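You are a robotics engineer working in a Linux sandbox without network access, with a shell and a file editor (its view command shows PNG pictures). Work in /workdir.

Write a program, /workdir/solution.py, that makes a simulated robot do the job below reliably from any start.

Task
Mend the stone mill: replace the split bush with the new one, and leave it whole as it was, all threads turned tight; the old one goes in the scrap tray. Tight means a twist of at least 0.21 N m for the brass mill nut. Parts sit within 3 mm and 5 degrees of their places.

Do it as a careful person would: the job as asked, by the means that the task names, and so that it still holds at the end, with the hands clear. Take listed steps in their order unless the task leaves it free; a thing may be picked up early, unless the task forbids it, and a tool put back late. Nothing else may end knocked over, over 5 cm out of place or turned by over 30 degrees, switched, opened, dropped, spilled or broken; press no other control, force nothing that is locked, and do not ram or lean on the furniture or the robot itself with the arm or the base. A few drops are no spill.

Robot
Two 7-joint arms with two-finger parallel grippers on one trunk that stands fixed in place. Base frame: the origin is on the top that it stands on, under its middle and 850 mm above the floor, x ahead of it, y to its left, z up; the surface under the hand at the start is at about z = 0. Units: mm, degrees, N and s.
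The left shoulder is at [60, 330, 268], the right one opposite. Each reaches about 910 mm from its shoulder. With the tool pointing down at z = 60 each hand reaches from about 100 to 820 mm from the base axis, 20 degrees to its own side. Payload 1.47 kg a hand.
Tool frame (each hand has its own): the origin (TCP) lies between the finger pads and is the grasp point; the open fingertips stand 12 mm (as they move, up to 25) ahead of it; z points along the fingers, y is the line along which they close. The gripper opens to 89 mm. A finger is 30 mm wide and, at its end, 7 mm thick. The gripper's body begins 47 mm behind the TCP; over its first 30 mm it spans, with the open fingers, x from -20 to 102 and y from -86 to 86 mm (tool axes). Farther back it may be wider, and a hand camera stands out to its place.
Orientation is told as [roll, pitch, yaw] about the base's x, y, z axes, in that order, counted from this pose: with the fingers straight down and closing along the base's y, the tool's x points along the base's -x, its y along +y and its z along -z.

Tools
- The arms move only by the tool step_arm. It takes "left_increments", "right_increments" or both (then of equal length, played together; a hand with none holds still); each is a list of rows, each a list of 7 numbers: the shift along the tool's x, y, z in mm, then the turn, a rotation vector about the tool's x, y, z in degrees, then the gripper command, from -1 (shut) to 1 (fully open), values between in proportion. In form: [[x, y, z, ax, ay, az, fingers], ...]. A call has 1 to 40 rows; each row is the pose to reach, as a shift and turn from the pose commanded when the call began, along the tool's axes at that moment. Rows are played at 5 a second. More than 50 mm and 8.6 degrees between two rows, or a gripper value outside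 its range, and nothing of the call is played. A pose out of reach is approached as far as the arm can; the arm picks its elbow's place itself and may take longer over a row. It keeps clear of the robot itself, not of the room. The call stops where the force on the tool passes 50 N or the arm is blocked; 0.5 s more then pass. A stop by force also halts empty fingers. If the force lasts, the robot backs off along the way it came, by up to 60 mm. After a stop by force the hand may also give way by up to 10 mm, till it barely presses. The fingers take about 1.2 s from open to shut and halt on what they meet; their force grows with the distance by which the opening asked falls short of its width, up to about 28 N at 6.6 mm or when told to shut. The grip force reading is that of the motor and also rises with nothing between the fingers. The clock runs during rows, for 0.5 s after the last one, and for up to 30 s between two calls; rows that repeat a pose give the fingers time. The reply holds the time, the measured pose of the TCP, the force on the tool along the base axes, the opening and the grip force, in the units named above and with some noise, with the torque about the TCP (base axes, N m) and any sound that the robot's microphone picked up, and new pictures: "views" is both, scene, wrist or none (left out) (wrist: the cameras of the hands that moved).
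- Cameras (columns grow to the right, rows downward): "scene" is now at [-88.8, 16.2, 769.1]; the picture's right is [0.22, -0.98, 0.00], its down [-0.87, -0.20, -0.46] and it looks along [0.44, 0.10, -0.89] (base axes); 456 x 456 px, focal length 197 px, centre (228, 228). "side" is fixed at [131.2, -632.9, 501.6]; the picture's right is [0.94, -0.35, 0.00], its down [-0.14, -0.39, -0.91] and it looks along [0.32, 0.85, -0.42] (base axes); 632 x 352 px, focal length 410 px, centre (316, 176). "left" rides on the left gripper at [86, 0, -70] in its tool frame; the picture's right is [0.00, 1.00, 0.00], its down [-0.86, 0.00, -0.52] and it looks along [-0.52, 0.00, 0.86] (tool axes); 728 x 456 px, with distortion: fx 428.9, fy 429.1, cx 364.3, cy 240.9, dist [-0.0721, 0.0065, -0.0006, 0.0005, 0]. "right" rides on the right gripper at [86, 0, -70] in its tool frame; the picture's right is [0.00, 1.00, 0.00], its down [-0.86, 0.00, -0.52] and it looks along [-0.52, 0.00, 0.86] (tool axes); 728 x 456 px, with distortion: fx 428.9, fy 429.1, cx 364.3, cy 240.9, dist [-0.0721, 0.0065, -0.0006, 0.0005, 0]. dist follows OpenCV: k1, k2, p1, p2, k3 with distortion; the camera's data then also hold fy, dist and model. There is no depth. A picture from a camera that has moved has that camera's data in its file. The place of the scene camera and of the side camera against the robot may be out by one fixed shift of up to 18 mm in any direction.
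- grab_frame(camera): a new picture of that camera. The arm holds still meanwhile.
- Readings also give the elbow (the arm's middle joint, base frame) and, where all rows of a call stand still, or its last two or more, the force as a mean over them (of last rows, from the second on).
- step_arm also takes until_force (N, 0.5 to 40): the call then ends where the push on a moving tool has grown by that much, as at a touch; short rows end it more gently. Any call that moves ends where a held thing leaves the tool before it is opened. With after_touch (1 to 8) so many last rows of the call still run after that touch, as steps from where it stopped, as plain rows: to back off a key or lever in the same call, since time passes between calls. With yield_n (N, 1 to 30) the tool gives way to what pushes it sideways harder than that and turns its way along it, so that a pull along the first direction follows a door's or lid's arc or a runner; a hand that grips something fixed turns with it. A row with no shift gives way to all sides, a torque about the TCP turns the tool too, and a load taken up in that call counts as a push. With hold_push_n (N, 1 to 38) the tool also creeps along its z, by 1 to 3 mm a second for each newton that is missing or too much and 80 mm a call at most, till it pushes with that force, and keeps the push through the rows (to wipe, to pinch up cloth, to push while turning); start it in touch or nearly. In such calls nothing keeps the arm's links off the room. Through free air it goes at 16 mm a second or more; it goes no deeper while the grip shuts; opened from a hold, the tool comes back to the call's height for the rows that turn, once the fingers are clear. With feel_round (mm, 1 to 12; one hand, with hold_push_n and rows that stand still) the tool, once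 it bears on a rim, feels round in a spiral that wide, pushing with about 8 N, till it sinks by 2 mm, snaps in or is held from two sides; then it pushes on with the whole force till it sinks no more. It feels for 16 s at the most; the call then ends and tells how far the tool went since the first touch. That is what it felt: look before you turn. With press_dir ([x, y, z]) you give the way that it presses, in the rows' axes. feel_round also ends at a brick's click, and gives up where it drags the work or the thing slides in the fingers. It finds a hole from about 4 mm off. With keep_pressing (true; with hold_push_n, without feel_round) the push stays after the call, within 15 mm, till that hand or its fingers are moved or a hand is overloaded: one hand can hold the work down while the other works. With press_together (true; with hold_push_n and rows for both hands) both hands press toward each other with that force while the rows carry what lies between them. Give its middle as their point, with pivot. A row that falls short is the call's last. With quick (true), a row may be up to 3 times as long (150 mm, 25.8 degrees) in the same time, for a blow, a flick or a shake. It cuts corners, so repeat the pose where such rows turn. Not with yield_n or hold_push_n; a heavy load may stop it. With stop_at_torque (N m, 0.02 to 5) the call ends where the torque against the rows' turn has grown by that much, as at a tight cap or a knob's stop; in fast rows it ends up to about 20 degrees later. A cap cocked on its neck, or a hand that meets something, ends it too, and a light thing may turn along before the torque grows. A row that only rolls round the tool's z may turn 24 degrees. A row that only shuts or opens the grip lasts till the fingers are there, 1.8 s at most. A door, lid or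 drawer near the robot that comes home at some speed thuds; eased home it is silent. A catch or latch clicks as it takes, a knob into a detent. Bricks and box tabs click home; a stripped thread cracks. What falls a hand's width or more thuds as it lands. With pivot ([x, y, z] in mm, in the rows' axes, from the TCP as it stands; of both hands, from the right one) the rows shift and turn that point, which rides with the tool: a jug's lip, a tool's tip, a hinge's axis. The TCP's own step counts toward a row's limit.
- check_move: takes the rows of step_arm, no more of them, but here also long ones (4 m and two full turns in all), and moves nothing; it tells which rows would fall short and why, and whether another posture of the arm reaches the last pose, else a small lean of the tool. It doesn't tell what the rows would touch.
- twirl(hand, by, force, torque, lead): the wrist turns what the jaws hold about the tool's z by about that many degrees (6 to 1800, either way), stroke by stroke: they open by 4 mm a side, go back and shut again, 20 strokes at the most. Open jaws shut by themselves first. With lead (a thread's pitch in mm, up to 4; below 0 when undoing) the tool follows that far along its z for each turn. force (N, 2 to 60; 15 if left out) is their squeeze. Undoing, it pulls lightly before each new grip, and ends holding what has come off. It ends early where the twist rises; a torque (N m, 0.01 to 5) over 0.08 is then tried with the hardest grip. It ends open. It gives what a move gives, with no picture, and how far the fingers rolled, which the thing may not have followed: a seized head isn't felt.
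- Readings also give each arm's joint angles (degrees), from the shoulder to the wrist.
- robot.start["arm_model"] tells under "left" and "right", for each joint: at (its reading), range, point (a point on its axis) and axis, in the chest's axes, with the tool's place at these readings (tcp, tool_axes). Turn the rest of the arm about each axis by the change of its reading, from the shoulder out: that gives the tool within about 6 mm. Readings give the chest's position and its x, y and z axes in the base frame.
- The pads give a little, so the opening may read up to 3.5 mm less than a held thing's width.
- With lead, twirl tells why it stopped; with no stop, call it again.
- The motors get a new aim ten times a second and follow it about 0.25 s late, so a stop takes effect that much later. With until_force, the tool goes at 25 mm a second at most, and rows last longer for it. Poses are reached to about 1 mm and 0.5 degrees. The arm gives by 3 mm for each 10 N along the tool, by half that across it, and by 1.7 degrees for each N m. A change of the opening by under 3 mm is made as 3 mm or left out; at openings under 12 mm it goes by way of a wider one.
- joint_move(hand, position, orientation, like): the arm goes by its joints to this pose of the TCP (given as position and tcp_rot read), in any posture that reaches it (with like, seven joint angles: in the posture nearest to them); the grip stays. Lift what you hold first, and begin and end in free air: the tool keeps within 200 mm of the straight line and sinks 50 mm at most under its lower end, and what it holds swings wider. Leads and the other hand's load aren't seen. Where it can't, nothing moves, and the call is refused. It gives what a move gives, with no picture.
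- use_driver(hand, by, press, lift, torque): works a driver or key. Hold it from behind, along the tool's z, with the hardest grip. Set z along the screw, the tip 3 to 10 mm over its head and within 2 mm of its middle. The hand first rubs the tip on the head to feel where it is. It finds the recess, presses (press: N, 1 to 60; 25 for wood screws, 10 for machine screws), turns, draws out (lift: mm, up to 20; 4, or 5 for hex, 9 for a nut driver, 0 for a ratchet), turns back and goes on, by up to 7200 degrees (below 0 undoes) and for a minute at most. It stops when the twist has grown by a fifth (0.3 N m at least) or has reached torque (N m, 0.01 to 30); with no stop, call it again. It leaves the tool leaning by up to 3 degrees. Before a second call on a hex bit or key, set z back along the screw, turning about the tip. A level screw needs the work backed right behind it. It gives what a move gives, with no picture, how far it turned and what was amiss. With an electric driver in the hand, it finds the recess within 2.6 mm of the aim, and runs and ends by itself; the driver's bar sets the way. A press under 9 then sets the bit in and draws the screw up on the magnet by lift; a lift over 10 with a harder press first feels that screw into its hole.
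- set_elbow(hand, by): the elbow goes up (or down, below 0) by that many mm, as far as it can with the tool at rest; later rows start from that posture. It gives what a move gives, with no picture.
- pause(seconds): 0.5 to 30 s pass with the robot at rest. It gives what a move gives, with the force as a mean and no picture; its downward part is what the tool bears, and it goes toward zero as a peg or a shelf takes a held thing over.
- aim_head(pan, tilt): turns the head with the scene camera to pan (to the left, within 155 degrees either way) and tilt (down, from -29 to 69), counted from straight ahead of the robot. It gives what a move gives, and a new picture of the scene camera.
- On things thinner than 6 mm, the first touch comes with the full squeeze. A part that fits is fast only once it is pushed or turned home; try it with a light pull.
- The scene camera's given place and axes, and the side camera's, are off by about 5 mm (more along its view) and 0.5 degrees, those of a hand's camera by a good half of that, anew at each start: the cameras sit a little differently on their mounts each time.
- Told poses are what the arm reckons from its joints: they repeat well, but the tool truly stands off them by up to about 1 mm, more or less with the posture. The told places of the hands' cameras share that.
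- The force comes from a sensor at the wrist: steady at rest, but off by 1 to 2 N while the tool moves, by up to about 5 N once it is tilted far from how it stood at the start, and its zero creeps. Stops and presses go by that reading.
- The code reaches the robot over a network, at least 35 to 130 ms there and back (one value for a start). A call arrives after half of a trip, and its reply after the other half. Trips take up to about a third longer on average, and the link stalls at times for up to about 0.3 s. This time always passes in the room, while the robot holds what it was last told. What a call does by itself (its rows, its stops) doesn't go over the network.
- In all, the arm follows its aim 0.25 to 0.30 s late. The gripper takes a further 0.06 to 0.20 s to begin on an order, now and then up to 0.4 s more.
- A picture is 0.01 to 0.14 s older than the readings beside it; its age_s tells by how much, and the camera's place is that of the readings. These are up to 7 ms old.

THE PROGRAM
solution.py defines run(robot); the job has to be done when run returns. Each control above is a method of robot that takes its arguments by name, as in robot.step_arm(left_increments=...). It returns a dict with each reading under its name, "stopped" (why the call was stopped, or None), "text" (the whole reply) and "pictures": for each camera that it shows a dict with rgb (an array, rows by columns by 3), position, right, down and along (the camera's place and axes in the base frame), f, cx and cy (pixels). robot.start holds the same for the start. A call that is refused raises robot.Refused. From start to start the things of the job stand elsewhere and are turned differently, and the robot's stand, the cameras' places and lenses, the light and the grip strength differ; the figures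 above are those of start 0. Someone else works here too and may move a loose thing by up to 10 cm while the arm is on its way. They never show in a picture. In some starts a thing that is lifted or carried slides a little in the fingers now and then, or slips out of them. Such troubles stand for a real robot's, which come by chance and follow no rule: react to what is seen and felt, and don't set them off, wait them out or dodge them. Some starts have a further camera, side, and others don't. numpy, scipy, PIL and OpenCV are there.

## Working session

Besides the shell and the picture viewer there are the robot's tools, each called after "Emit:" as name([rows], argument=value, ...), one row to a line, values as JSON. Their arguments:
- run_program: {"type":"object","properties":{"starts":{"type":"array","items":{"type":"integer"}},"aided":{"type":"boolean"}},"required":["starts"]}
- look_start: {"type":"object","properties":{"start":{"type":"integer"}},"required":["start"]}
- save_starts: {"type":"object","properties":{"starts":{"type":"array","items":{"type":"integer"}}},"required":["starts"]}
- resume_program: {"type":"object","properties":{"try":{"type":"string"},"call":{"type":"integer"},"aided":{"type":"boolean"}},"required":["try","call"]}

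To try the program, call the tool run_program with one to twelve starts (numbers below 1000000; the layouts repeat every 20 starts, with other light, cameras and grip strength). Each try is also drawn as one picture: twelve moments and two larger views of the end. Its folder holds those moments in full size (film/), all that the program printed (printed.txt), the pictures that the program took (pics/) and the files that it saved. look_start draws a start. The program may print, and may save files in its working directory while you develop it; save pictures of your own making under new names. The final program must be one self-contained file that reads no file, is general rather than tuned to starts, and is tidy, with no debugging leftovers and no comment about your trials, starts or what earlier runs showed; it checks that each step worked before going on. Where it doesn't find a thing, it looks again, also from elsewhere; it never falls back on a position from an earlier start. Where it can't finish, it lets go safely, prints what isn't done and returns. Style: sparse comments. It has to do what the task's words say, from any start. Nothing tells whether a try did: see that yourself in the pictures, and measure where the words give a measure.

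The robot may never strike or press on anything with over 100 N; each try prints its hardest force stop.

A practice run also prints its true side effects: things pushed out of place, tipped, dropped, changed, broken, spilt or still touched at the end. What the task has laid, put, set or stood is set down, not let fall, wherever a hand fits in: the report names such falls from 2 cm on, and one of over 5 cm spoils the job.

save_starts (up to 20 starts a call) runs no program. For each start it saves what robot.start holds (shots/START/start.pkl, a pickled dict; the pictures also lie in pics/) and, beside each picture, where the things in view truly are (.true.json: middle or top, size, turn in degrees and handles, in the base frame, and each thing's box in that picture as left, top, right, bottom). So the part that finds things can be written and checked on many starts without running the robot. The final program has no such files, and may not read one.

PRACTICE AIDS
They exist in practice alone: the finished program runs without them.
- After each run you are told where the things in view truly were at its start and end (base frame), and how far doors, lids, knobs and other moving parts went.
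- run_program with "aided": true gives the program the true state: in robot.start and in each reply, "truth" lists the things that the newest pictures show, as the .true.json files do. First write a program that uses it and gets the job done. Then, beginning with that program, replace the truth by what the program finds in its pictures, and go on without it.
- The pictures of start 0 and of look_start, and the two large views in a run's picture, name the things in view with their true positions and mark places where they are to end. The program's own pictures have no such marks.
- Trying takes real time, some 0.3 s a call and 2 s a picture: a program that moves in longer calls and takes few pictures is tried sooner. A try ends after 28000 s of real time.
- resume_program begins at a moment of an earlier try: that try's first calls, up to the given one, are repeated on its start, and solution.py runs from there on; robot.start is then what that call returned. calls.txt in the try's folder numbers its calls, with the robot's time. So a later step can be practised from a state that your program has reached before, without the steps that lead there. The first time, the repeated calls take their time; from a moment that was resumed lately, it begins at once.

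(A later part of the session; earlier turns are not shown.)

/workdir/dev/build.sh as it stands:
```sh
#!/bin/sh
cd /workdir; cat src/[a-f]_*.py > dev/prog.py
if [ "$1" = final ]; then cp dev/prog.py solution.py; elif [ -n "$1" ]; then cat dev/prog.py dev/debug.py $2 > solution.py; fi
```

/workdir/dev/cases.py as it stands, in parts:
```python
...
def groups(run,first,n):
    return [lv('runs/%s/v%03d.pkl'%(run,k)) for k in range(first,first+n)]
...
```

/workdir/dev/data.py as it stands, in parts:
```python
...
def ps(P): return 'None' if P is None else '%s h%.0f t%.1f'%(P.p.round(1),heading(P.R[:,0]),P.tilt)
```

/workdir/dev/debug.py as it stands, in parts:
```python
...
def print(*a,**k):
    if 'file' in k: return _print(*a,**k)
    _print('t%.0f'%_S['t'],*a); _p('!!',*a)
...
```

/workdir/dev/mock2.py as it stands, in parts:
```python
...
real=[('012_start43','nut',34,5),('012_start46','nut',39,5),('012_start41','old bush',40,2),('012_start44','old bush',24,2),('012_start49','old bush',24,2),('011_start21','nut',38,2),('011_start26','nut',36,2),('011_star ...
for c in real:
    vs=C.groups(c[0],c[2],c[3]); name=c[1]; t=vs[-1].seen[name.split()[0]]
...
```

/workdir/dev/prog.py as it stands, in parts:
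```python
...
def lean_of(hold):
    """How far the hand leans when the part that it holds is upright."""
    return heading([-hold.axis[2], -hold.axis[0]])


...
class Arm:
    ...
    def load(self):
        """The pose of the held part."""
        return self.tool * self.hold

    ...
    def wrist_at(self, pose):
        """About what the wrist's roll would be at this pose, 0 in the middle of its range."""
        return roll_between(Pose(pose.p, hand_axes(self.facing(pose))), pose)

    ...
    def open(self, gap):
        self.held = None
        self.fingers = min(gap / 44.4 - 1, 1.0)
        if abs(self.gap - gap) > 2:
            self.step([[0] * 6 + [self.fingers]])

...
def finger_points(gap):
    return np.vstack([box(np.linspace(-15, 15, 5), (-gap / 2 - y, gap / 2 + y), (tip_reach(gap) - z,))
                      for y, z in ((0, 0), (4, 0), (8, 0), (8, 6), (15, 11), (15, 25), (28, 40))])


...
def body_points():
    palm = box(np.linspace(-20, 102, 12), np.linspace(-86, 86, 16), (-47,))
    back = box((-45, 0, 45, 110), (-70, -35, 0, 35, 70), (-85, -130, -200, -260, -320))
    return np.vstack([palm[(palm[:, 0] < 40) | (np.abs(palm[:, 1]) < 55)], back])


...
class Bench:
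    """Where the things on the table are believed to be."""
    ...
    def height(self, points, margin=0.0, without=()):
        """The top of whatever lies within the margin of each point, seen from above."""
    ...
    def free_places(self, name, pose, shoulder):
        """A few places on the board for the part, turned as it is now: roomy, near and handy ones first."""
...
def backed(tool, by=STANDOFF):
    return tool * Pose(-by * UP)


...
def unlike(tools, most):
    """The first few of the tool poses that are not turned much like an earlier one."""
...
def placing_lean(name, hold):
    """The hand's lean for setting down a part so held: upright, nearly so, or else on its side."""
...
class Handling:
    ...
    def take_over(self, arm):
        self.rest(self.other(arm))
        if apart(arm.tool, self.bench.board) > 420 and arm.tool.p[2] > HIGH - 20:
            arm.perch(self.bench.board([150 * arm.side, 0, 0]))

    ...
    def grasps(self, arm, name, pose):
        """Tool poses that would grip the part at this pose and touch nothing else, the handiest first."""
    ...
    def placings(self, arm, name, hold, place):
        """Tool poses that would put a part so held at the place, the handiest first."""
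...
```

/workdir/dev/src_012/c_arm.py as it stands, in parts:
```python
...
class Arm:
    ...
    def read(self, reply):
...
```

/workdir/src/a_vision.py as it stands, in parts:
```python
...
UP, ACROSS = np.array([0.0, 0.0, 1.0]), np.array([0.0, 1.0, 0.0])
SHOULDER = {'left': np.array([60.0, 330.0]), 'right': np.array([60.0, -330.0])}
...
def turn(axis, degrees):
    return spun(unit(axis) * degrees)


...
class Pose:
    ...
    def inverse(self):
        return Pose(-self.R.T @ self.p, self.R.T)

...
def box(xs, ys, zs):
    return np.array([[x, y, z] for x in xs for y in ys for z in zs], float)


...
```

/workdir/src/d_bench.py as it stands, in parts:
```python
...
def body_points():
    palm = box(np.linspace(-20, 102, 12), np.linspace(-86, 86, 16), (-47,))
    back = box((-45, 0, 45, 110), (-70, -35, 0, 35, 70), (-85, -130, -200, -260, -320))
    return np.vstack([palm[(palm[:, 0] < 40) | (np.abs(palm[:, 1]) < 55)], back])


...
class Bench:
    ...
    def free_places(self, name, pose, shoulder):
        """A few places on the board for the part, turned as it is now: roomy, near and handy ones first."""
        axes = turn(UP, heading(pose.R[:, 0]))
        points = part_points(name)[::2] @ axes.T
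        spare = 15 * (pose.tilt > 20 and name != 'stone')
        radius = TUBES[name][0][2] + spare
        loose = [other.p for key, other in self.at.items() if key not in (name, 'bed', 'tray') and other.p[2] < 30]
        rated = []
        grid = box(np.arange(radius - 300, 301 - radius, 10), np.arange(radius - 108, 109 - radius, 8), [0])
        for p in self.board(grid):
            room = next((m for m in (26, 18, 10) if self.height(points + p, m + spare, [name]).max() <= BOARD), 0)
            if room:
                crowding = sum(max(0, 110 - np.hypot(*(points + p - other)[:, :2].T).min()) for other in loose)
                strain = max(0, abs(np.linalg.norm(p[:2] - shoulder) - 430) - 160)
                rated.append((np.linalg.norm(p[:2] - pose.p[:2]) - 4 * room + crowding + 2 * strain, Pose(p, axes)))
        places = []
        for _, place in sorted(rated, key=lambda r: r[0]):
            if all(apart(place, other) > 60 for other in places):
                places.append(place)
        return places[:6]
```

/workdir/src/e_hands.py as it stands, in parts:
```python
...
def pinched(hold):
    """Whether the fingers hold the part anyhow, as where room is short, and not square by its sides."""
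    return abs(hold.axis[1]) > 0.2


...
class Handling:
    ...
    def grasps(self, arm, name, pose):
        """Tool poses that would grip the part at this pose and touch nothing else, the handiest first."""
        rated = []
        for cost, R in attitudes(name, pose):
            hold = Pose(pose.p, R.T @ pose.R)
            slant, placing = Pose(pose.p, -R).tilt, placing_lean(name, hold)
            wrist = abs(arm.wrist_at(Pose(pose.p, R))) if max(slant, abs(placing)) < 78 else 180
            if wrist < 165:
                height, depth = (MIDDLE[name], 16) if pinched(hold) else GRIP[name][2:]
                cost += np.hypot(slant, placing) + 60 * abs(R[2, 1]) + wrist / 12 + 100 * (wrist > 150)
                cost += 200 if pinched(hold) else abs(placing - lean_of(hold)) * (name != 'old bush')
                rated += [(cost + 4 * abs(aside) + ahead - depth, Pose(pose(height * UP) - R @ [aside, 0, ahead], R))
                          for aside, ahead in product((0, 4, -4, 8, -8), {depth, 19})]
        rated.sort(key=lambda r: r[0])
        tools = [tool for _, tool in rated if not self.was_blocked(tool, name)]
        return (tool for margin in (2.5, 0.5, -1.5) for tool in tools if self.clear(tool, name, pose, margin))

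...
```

```bash
cd /workdir && cat > dev/z4.py <<'E'
import cases as C
from mock import *
c=('012_start46','nut',39,5)
vs=C.groups(c[0],c[2],c[3]); name='nut'
st=pickle.load(open(sorted(C.glob.glob('runs/%s/state*.pkl'%c[0]))[-1],'rb'))
job.bench=b=Bench(Pose(*st['bench'][1]['board'][1:])); b.at=dict(vs[-1].at)
for k,v in b.at.items(): print(k,C.ps(v))
print(C.ps(b.board))
b.at['nut']=pose=Pose([214,-26,28.7],turn(ACROSS,179))
for arm in (job.left,job.right):
    job.take_over(arm)
    aside=b.free_places(name,pose,SHOULDER[arm.hand]); print([p.p.round() for p in aside])
    for tool in unlike(job.grasps(arm,name,pose),25):
        hold=tool.inverse()*pose
        print(arm.hand,'lean %.0f slant %.0f placing %.0f wrist %.0f'%(lean_of(hold),Pose([0,0,0],-tool.R).tilt,placing_lean(name,hold),arm.wrist_at(tool)),[len(list(job.placings(arm,name,hold,p))) for p in aside])
E
timeout 300 python3 dev/z4.py
```

```text
bed [288.1 100.9   8. ] h87 t0.0
stone [288.1 100.9  60. ] h87 t0.0
nut [241.7  41.5  56.5] h-118 t174.8
old bush [ 274.5 -142.8   12. ] h72 t0.0
new bush [288.1 100.9  60. ] h-3 t0.0
tray [ 275.  -142.1    8. ] h177 t0.0
[287.  100.2   8. ] h87 t0.0
[array([214., -26.,   8.]), array([341., -42.,   8.]), array([325., 259.,   8.]), array([336., 318.,   8.]), array([261., 262.,   8.]), array([272., 322.,   8.])]
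left lean -165 slant 15 placing -73 wrist 30 [0, 0, 0, 0, 0, 0]
left lean 164 slant 15 placing 72 wrist 76 [0, 0, 0, 0, 0, 0]
left lean -166 slant 15 placing -74 wrist 62 [0, 0, 0, 0, 0, 0]
left lean 165 slant 16 placing 73 wrist -78 [0, 0, 0, 0, 0, 0]
left lean -166 slant 15 placing -74 wrist 96 [0, 0, 0, 0, 0, 0]
left lean 166 slant 15 placing 74 wrist -113 [0, 0, 0, 0, 0, 0]
left lean 165 slant 15 placing 73 wrist -145 [0, 0, 0, 0, 0, 0]
left lean -155 slant 26 placing -63 wrist 41 [0, 0, 0, 0, 0, 0]
left lean -155 slant 26 placing -63 wrist 66 [0, 0, 0, 0, 0, 0]
left lean 155 slant 26 placing 63 wrist -85 [0, 0, 0, 0, 0, 0]
left lean 179 slant 0 placing 0 wrist 53 [0, 0, 0, 0, 0, 10]
left lean -155 slant 26 placing -63 wrist 95 [0, 0, 0, 0, 0, 0]
left lean 155 slant 26 placing 63 wrist -114 [0, 0, 0, 0, 0, 0]
left lean 105 slant 76 placing 45 wrist -97 [0, 0, 0, 0, 0, 0]
left lean 155 slant 26 placing 63 wrist -139 [0, 0, 0, 0, 0, 0]
left lean -175 slant 6 placing 0 wrist 94 [2, 0, 2, 2, 4, 11]
left lean 105 slant 76 placing 45 wrist -109 [0, 0, 0, 0, 0, 0]
left lean 105 slant 76 placing 45 wrist -120 [0, 0, 0, 0, 0, 0]
left lean 115 slant 66 placing 45 wrist -107 [0, 0, 0, 0, 0, 0]
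left lean 105 slant 76 placing 45 wrist -130 [0, 0, 0, 0, 0, 0]
left lean 115 slant 66 placing 45 wrist -118 [0, 0, 0, 0, 0, 0]
left lean -145 slant 36 placing -53 wrist 38 [0, 0, 0, 0, 0, 2]
left lean 125 slant 56 placing 45 wrist -103 [0, 0, 0, 0, 0, 0]
left lean -140 slant 41 placing -48 wrist 59 [0, 0, 0, 0, 0, 2]
left lean 130 slant 51 placing 45 wrist -86 [0, 0, 0, 0, 0, 0]
[array([214., -26.,   8.]), array([341., -42.,   8.]), array([221., 254.,   8.]), array([317., 259.,   8.]), array([371., 226.,   8.]), array([263., 302.,   8.])]
right lean 165 slant 15 placing 73 wrist -4 [0, 0, 0, 0, 0, 0]
right lean 166 slant 15 placing 74 wrist 41 [0, 0, 0, 0, 0, 0]
right lean -165 slant 16 placing -73 wrist -104 [0, 0, 0, 0, 0, 0]
right lean 155 slant 26 placing 63 wrist 6 [0, 0, 0, 0, 0, 0]
right lean -166 slant 15 placing -74 wrist -146 [0, 0, 0, 0, 0, 0]
right lean 155 slant 26 placing 63 wrist 49 [0, 0, 0, 0, 0, 0]
right lean 155 slant 26 placing 63 wrist 84 [0, 0, 0, 0, 0, 0]
right lean -155 slant 26 placing -63 wrist -96 [0, 0, 0, 0, 0, 0]
right lean 125 slant 56 placing 45 wrist 11 [0, 0, 0, 0, 0, 0]
right lean 115 slant 66 placing 45 wrist 59 [0, 0, 0, 0, 0, 0]
right lean 135 slant 46 placing 45 wrist 8 [0, 0, 0, 0, 0, 0]
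right lean 105 slant 76 placing 45 wrist 87 [0, 0, 0, 0, 0, 0]
right lean 130 slant 50 placing 45 wrist -30 [0, 0, 0, 0, 0, 0]
right lean -155 slant 26 placing -63 wrist -131 [0, 0, 0, 0, 0, 0]
right lean 125 slant 56 placing 45 wrist 50 [0, 0, 0, 0, 0, 0]
right lean 105 slant 76 placing 45 wrist 101 [0, 0, 0, 0, 0, 0]
right lean 115 slant 66 placing 45 wrist 82 [0, 0, 0, 0, 0, 0]
right lean 145 slant 36 placing 53 wrist 7 [0, 0, 0, 0, 0, 0]
right lean 105 slant 76 placing 45 wrist 112 [0, 0, 0, 0, 0, 0]
right lean 140 slant 40 placing 48 wrist -24 [0, 0, 0, 0, 0, 0]
right lean 115 slant 66 placing 45 wrist 97 [0, 0, 0, 0, 0, 0]
right lean 135 slant 46 placing 45 wrist 41 [0, 0, 0, 0, 0, 0]
right lean 125 slant 56 placing 45 wrist 74 [0, 0, 0, 0, 0, 0]
right lean 115 slant 66 placing 45 wrist 109 [0, 0, 0, 0, 0, 0]
right lean 179 slant 0 placing 0 wrist -141 [0, 0, 1, 0, 0, 8]
```

```bash
cd /workdir && cat >> dev/z4.py <<'E'
arm=job.left
oc=job.clear
def cl(tool,name,pose,margin,gap=1):
    r=oc(tool,name,pose,margin,gap)
    way=[backed(tool,by) for by in (0,25,55)]
    out=[]
    for pts,room in ((np.vstack([finger_points(42),finger_points(30)]),margin),(body_points(),8)):
        P=np.vstack([h(pts) for h in way]); d=P[:,2]-b.height(P,room,[name]); k=d.argmin(); out.append('%.1f@%s tool%s'%(d[k],P[k].round(),pts[k%len(pts)].round()))
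    print('   ',r,C.ps(tool),out); return r
tools=list(unlike(job.grasps(arm,name,pose),25))
job.clear=cl
for k in (0,15):
    print(k); list(job.placings(arm,name,tools[k].inverse()*pose,Pose([214,-26,8])))
E
sed -i 's/^for arm in (job.left,job.right):/for arm in ():/' dev/z4.py; timeout 300 python3 dev/z4.py | cut -c1-190
```

```text
bed [288.1 100.9   8. ] h87 t0.0
stone [288.1 100.9  60. ] h87 t0.0
nut [241.7  41.5  56.5] h-118 t174.8
old bush [ 274.5 -142.8   12. ] h72 t0.0
new bush [288.1 100.9  60. ] h-3 t0.0
tray [ 275.  -142.1    8. ] h177 t0.0
[287.  100.2   8. ] h87 t0.0
0
    False [204.6  -9.8  29.5] h-60 t106.8 ['-40.5@[233.  13.  16.] tool[-15. -36.  -1.]', '-70.1@[254.  77.  24.] tool[-20. -86. -47.]']
    False [209.2  -7.9  29.5] h-75 t106.8 ['-40.5@[242.   7.  16.] tool[-15. -36.  -1.]', '-83.0@[252. 101.  11.] tool[-45. -70. -85.]']
    False [200.8 -12.8  29.5] h-45 t106.8 ['-40.5@[222.  17.  16.] tool[-15. -36.  -1.]', '-45.0@[184. 103.  11.] tool[-45. -70. -85.]']
    False [214.   -7.3  29.5] h-90 t106.8 ['-58.6@[257.  64.  35.] tool[-15. -43. -15.]', '-109.8@[284. 111.  18.] tool[-45. -70. -85.]']
    False [197.8 -16.7  29.5] h-30 t106.8 ['-36.2@[205.  36.  20.] tool[-15. -49. -16.]', '-32.1@[197.  83.  24.] tool[-20. -86. -47.]']
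    False [218.8  -7.9  29.5] h-105 t106.8 ['-58.6@[279.  50.  35.] tool[-15. -43. -15.]', '-109.8@[283.  97.  18.] tool[-45. -35. -85.]']
    True [195.9 -21.2  29.5] h-15 t106.8 ['0.0@[218. -12.   8.] tool[-15. -15.  25.]', '10.4@[182.  72.  66.] tool[ 24. -86. -47.]']
    False [214. -26.  43.] h-14 t165.0 ['-5.0@[240.   5.  51.] tool[ 15. -36.  13.]', '-14.8@[280.  46.  79.] tool[ 35. -86. -47.]']
    False [223.3  -9.8  29.5] h-120 t106.8 ['-40.5@[257. -23.  16.] tool[-15. -36.  -1.]', '-156.3@[427. 203.  69.] tool[ -45.  -70. -260.]']
    True [195.3 -26.   29.5] h0 t106.8 ['0.0@[215. -11.   8.] tool[-15. -15.  25.]', '11.0@[101.  44.  11.] tool[-45. -70. -85.]']
    False [214. -26.  43.] h1 t165.0 ['-5.0@[231.  10.  51.] tool[ 15. -36.  13.]', '-14.8@[259.  61.  79.] tool[ 35. -86. -47.]']
    False [227.2 -12.8  29.5] h-135 t106.8 ['-58.6@[247.  68.  35.] tool[-15.  43. -15.]', '-147.6@[450. 210.  77.] tool[ -45.    0. -260.]']
    True [195.9 -30.8  29.5] h15 t106.8 ['0.0@[211. -11.   8.] tool[-15. -15.  25.]', '11.0@[87. 12. 11.] tool[-45. -70. -85.]']
    False [214. -26.  43.] h16 t165.0 ['-2.1@[220.  20.  54.] tool[ 15. -43. -15.]', '-32.0@[306.  54.  62.] tool[102. -52. -47.]']
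    False [230.2 -16.6  29.5] h-150 t106.8 ['-58.6@[271.  56.  35.] tool[-15.  43. -15.]', '-159.3@[587. 109.  95.] tool[ -45.  -70. -320.]']
    True [197.8 -35.4  29.5] h30 t106.8 ['0.0@[207. -13.   8.] tool[-15. -15.  25.]', '11.0@[ 81. -22.  11.] tool[-45. -70. -85.]']
    False [214. -26.  43.] h31 t165.0 ['7.3@[213.  -9.  15.] tool[ 15. -15.  25.]', '-50.0@[282.  75.  62.] tool[102. -52. -47.]']
    False [232.1 -21.2  29.5] h-165 t106.8 ['-40.5@[228.  15.  16.] tool[-15.  36.  -1.]', '-175.3@[610.   8.  95.] tool[ -45.  -70. -320.]']
    False [200.8 -39.2  29.5] h45 t106.8 ['0.0@[204. -15.   8.] tool[-15. -15.  25.]', '-32.6@[  28. -311.   77.] tool[ -45.   70. -260.]']
    False [232.7 -26.   29.5] h180 t106.8 ['-40.5@[238.  10.  16.] tool[-15.  36.  -1.]', '-175.3@[605. -96.  95.] tool[ -45.  -70. -320.]']
    False [204.7 -42.2  29.5] h60 t106.8 ['-13.4@[232. -80.  20.] tool[-15.  43. -15.]', '-41.3@[  92. -307.   69.] tool[ -45.   35. -260.]']
    False [232.1 -30.8  29.5] h165 t106.8 ['-40.5@[247.   2.  16.] tool[-15.  36.  -1.]', '-175.3@[ 591. -127.   95.] tool[ -45.    0. -320.]']
15
    False [214.  -26.   37.8] h-60 t180.0 ['-2.8@[244.   9.  53.] tool[-15. -43. -15.]', '28.8@[259.  23.  85.] tool[-20. -63. -47.]']
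    False [214.  -26.   37.8] h-75 t180.0 ['-2.8@[252.  -0.  53.] tool[-15. -43. -15.]', '28.8@[292.  16.  85.] tool[-20. -86. -47.]']
    False [214.  -26.   37.8] h-45 t180.0 ['-2.8@[234.  15.  53.] tool[-15. -43. -15.]', '24.8@[261.  49.  85.] tool[-20. -86. -47.]']
    False [214.  -26.   37.8] h-90 t180.0 ['-2.8@[257. -11.  53.] tool[-15. -43. -15.]', '16.8@[ 266. -128.   85.] tool[102. -52. -47.]']
    False [214.  -26.   37.8] h-30 t180.0 ['-2.8@[222.  19.  53.] tool[-15. -43. -15.]', '28.8@[228.  39.  85.] tool[-20. -63. -47.]']
    False [214.  -26.   37.8] h-105 t180.0 ['-2.8@[259. -23.  53.] tool[-15. -43. -15.]', '28.8@[302. -29.  85.] tool[-20. -86. -47.]']
    False [214.  -26.   37.8] h-15 t180.0 ['-2.8@[225.  16.  53.] tool[  0. -43. -15.]', '-9.2@[260.  51.  85.] tool[ 24. -86. -47.]']
    False [214.  -26.   37.8] h-120 t180.0 ['-1.8@[264. -37.  54.] tool[-15. -49. -16.]', '28.8@[289. -46.  85.] tool[-20. -75. -47.]']
    False [214.  -26.   37.8] h0 t180.0 ['-2.8@[221.  17.  53.] tool[  8. -43. -15.]', '-9.2@[249.  60.  85.] tool[ 35. -86. -47.]']
    True [214.  -26.   37.8] h-135 t180.0 ['5.2@[235. -26.  13.] tool[-15. -15.  25.]', '51.8@[281. -80.  85.] tool[ -9. -86. -47.]']
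    True [214.  -26.   37.8] h-135 t165.0 ['2.1@[219. -42.  10.] tool[ 15. -15.  25.]', '41.1@[ 234. -112.   74.] tool[ 35. -75. -47.]']
    False [214.  -26.   37.8] h15 t180.0 ['-2.8@[217.  19.  53.] tool[ 15. -43. -15.]', '-9.2@[278.  44.  85.] tool[ 80. -52. -47.]']
    True [214.  -26.   37.8] h-150 t180.0 ['5.2@[235. -31.  13.] tool[-15. -15.  25.]', '28.8@[206.  29.  85.] tool[-20.  52. -47.]']
    True [214.  -26.   37.8] h-150 t165.0 ['2.1@[214. -43.  10.] tool[ 15. -15.  25.]', '43.9@[ 226. -118.   77.] tool[ 24. -86. -47.]']
    False [214.  -26.   37.8] h30 t180.0 ['5.2@[193. -21.  13.] tool[-15. -15.  25.]', '-9.2@[257.  59.  85.] tool[ 80. -52. -47.]']
    False [214.  -26.   37.8] h-165 t180.0 ['-2.8@[217.  19.  53.] tool[-15.  43. -15.]', '28.8@[223.  18.  85.] tool[-20.  40. -47.]']
    False [214.  -26.   37.8] h45 t180.0 ['5.2@[193. -26.  13.] tool[-15. -15.  25.]', '-9.2@[242.  75.  85.] tool[ 91. -52. -47.]']
    False [214.  -26.   37.8] h180 t180.0 ['-2.8@[229.  17.  53.] tool[-15.  43. -15.]', '28.8@[234.  14.  85.] tool[-20.  40. -47.]']
    False [214.  -26.   37.8] h60 t180.0 ['-1.8@[264. -38.  54.] tool[ 15.  49. -16.]', '-9.2@[254.  56.  85.] tool[ 91.  -6. -47.]']
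    False [214.  -26.   37.8] h165 t180.0 ['-2.8@[240.  12.  53.] tool[-15.  43. -15.]', '24.8@[256.  52.  85.] tool[-20.  86. -47.]']
    False [214.  -26.   37.8] h75 t180.0 ['-2.8@[257. -30.  53.] tool[  8.  43. -15.]', '-9.2@[254.  57.  85.] tool[ 91.  17. -47.]']
    False [214.  -26.   37.8] h150 t180.0 ['-2.8@[249.   4.  53.] tool[-15.  43. -15.]', '28.8@[251.  -1.  85.] tool[-20.  40. -47.]']
```

```bash
cd /workdir && python3 - <<'E'
def sub(f,a,b):
    s=open(f).read(); assert s.count(a)==1,(f,a,s.count(a)); open(f,'w').write(s.replace(a,b))
V,F,A,B,H,J=['src/'+n for n in('a_vision.py','b_find.py','c_arm.py','d_bench.py','e_hands.py','f_job.py')]
sub(B,'''    back = box((-45, 0, 45, 110), (-70, -35, 0, 35, 70), (-85, -130, -200, -260, -320))
    return np.vstack([palm[(palm[:, 0] < 40) | (np.abs(palm[:, 1]) < 55)], back])
''','''    back = box((-45, 0, 45, 110), (-70, -35, 0, 35, 70), (-85, -130))
    wrist = box((-50, 0, 70), (-70, -35, 0, 35, 70), (-200, -260, -320))
    return np.vstack([palm[(palm[:, 0] < 40) | (np.abs(palm[:, 1]) < 55)], back, wrist])
''')
sub(B,"return places[:6]","return places[:12 if spare else 6]")
sub(H,'''                cost += 200 if pinched(hold) else abs(placing - lean_of(hold)) * (name != 'old bush')
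''','''                askew = abs(placing - lean_of(hold)) * (name != 'old bush')
                cost += 200 if pinched(hold) else askew + 100 * (askew > 100)
''')
E
dev/build.sh; sed -i "s/^for c in real:/for c in real[int(sys.argv[1]):int(sys.argv[2])]:/" dev/mock2.py; (timeout 500 python3 -u dev/mock.py > /tmp/m1.txt &); timeout 500 python3 -u dev/mock2.py 1 2; cat /tmp/m1.txt
```

```text
('012_start46', 'nut', 39, 5) found [242.6  40.6  56.5] h175 t177.3 r 76 axis vs radial -74 true [242.0, 40.0, 48.0] 180
   MISHAP the right hand cannot get at the nut
   44.3 s, 2 checks
   took nut  rel lean -179 slant 0 hold [ 8. -0. 19.] wrist 69
   put nut [214. -26.  29.] tilt 179 lean 0
   took nut  rel lean -164 slant 15 hold [ 0.1  0.  19. ] wrist 35
   put nut [217. 367.  24.] tilt 92 lean 72
   took nut  rel lean -70 slant 22 hold [ 0.5 -0.  18.3] wrist 16
   put nut [326. 359.   8.] tilt 0 lean 45
   took nut  rel lean 0 slant 0 hold [ 0.  0. 18.] wrist -69
   OK left
   36.5 s, 13 checks
new bush [200. 300.   8.] 0
   took new bush  rel lean 0 slant 0 hold [ 0.  0. 20.] wrist 3
   final tilt 0 lean 0
   1.0 s, 3 checks
new bush [256. 216.  25.] 96
   took new bush  rel lean 95 slant 1 hold [10.  -0.  18.1] wrist 128
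   put new bush [299. 165.  25.] tilt 90 lean 5
   took new bush  rel lean 45 slant 45 hold [ 7.1 -0.  26.1] wrist 96
   put new bush [300. 192.   8.] tilt 0 lean 45
   took new bush  rel lean 0 slant 0 hold [ 0.  0. 20.] wrist 43
   final tilt 0 lean 0
   4.5 s, 10 checks
new bush [246. 190.  25.] 96
   took new bush  rel lean 75 slant 21 hold [ 9.7 -0.  21.6] wrist -94
   put new bush [221. 190.   8.] tilt 0 lean 60
   took new bush  rel lean 0 slant 0 hold [ 0.  0. 20.] wrist 7
   final tilt 0 lean 0
   2.6 s, 6 checks
new bush [276.  92.  55.] 96
   MISHAP the left hand cannot get at the new bush
   17.1 s, 0 checks
old bush [ 200. -157.   25.] 96
   took old bush  rel lean -95 slant 1 hold [-10.   -0.   18.1] wrist -42
   final tilt 90 lean 5
   1.3 s, 3 checks
nut [ 197. -140.   23.] 90
   took nut  rel lean -75 slant 15 hold [ 0.5 -0.  18.4] wrist -40
   put nut [ 203. -114.    8.] tilt 0 lean 45
   took nut  rel lean 0 slant 0 hold [ 0. -0. 18.] wrist -1
   final tilt 0 lean 0
   4.4 s, 6 checks
nut [ 195. -130.   29.] 180
   took nut  rel lean -165 slant 15 hold [ 0.1 -0.  19. ] wrist 48
   put nut [ 196. -112.   24.] tilt 92 lean 73
   took nut  rel lean -77 slant 15 hold [ 0.5 -0.  18.4] wrist 30
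   put nut [ 203. -114.    8.] tilt 0 lean 45
   took nut  rel lean 0 slant 0 hold [-0.  0. 18.] wrist 3
   final tilt 0 lean 0
   9.0 s, 11 checks
nut [280. -40.  38.] 0
   took nut  rel lean 0 slant 0 hold [ 4. -0. 18.] wrist 143
   final tilt 0 lean 0
   4.3 s, 3 checks
nut [270. -40.  53.] 90
   took nut PINCH rel lean 180 slant 0 hold [ 0.  0. 19.] wrist 143
   put nut [ 352. -100.   24.] tilt 90 lean 0
   took nut  rel lean 50 slant 40 hold [-0.4 -0.  18.2] wrist -65
   put nut [ 205. -109.    8.] tilt 0 lean 45
   took nut  rel lean 0 slant 0 hold [-0. -0. 18.] wrist 47
   final tilt 0 lean 0
   16.7 s, 9 checks
```

```bash
cd /workdir && dev/build.sh final && rm -rf dev/src_013 && cp -r src dev/src_013 && awk 'length>120' solution.py; python3 -c "import ast;ast.parse(open('solution.py').read())"
```

```text
(no output)
```

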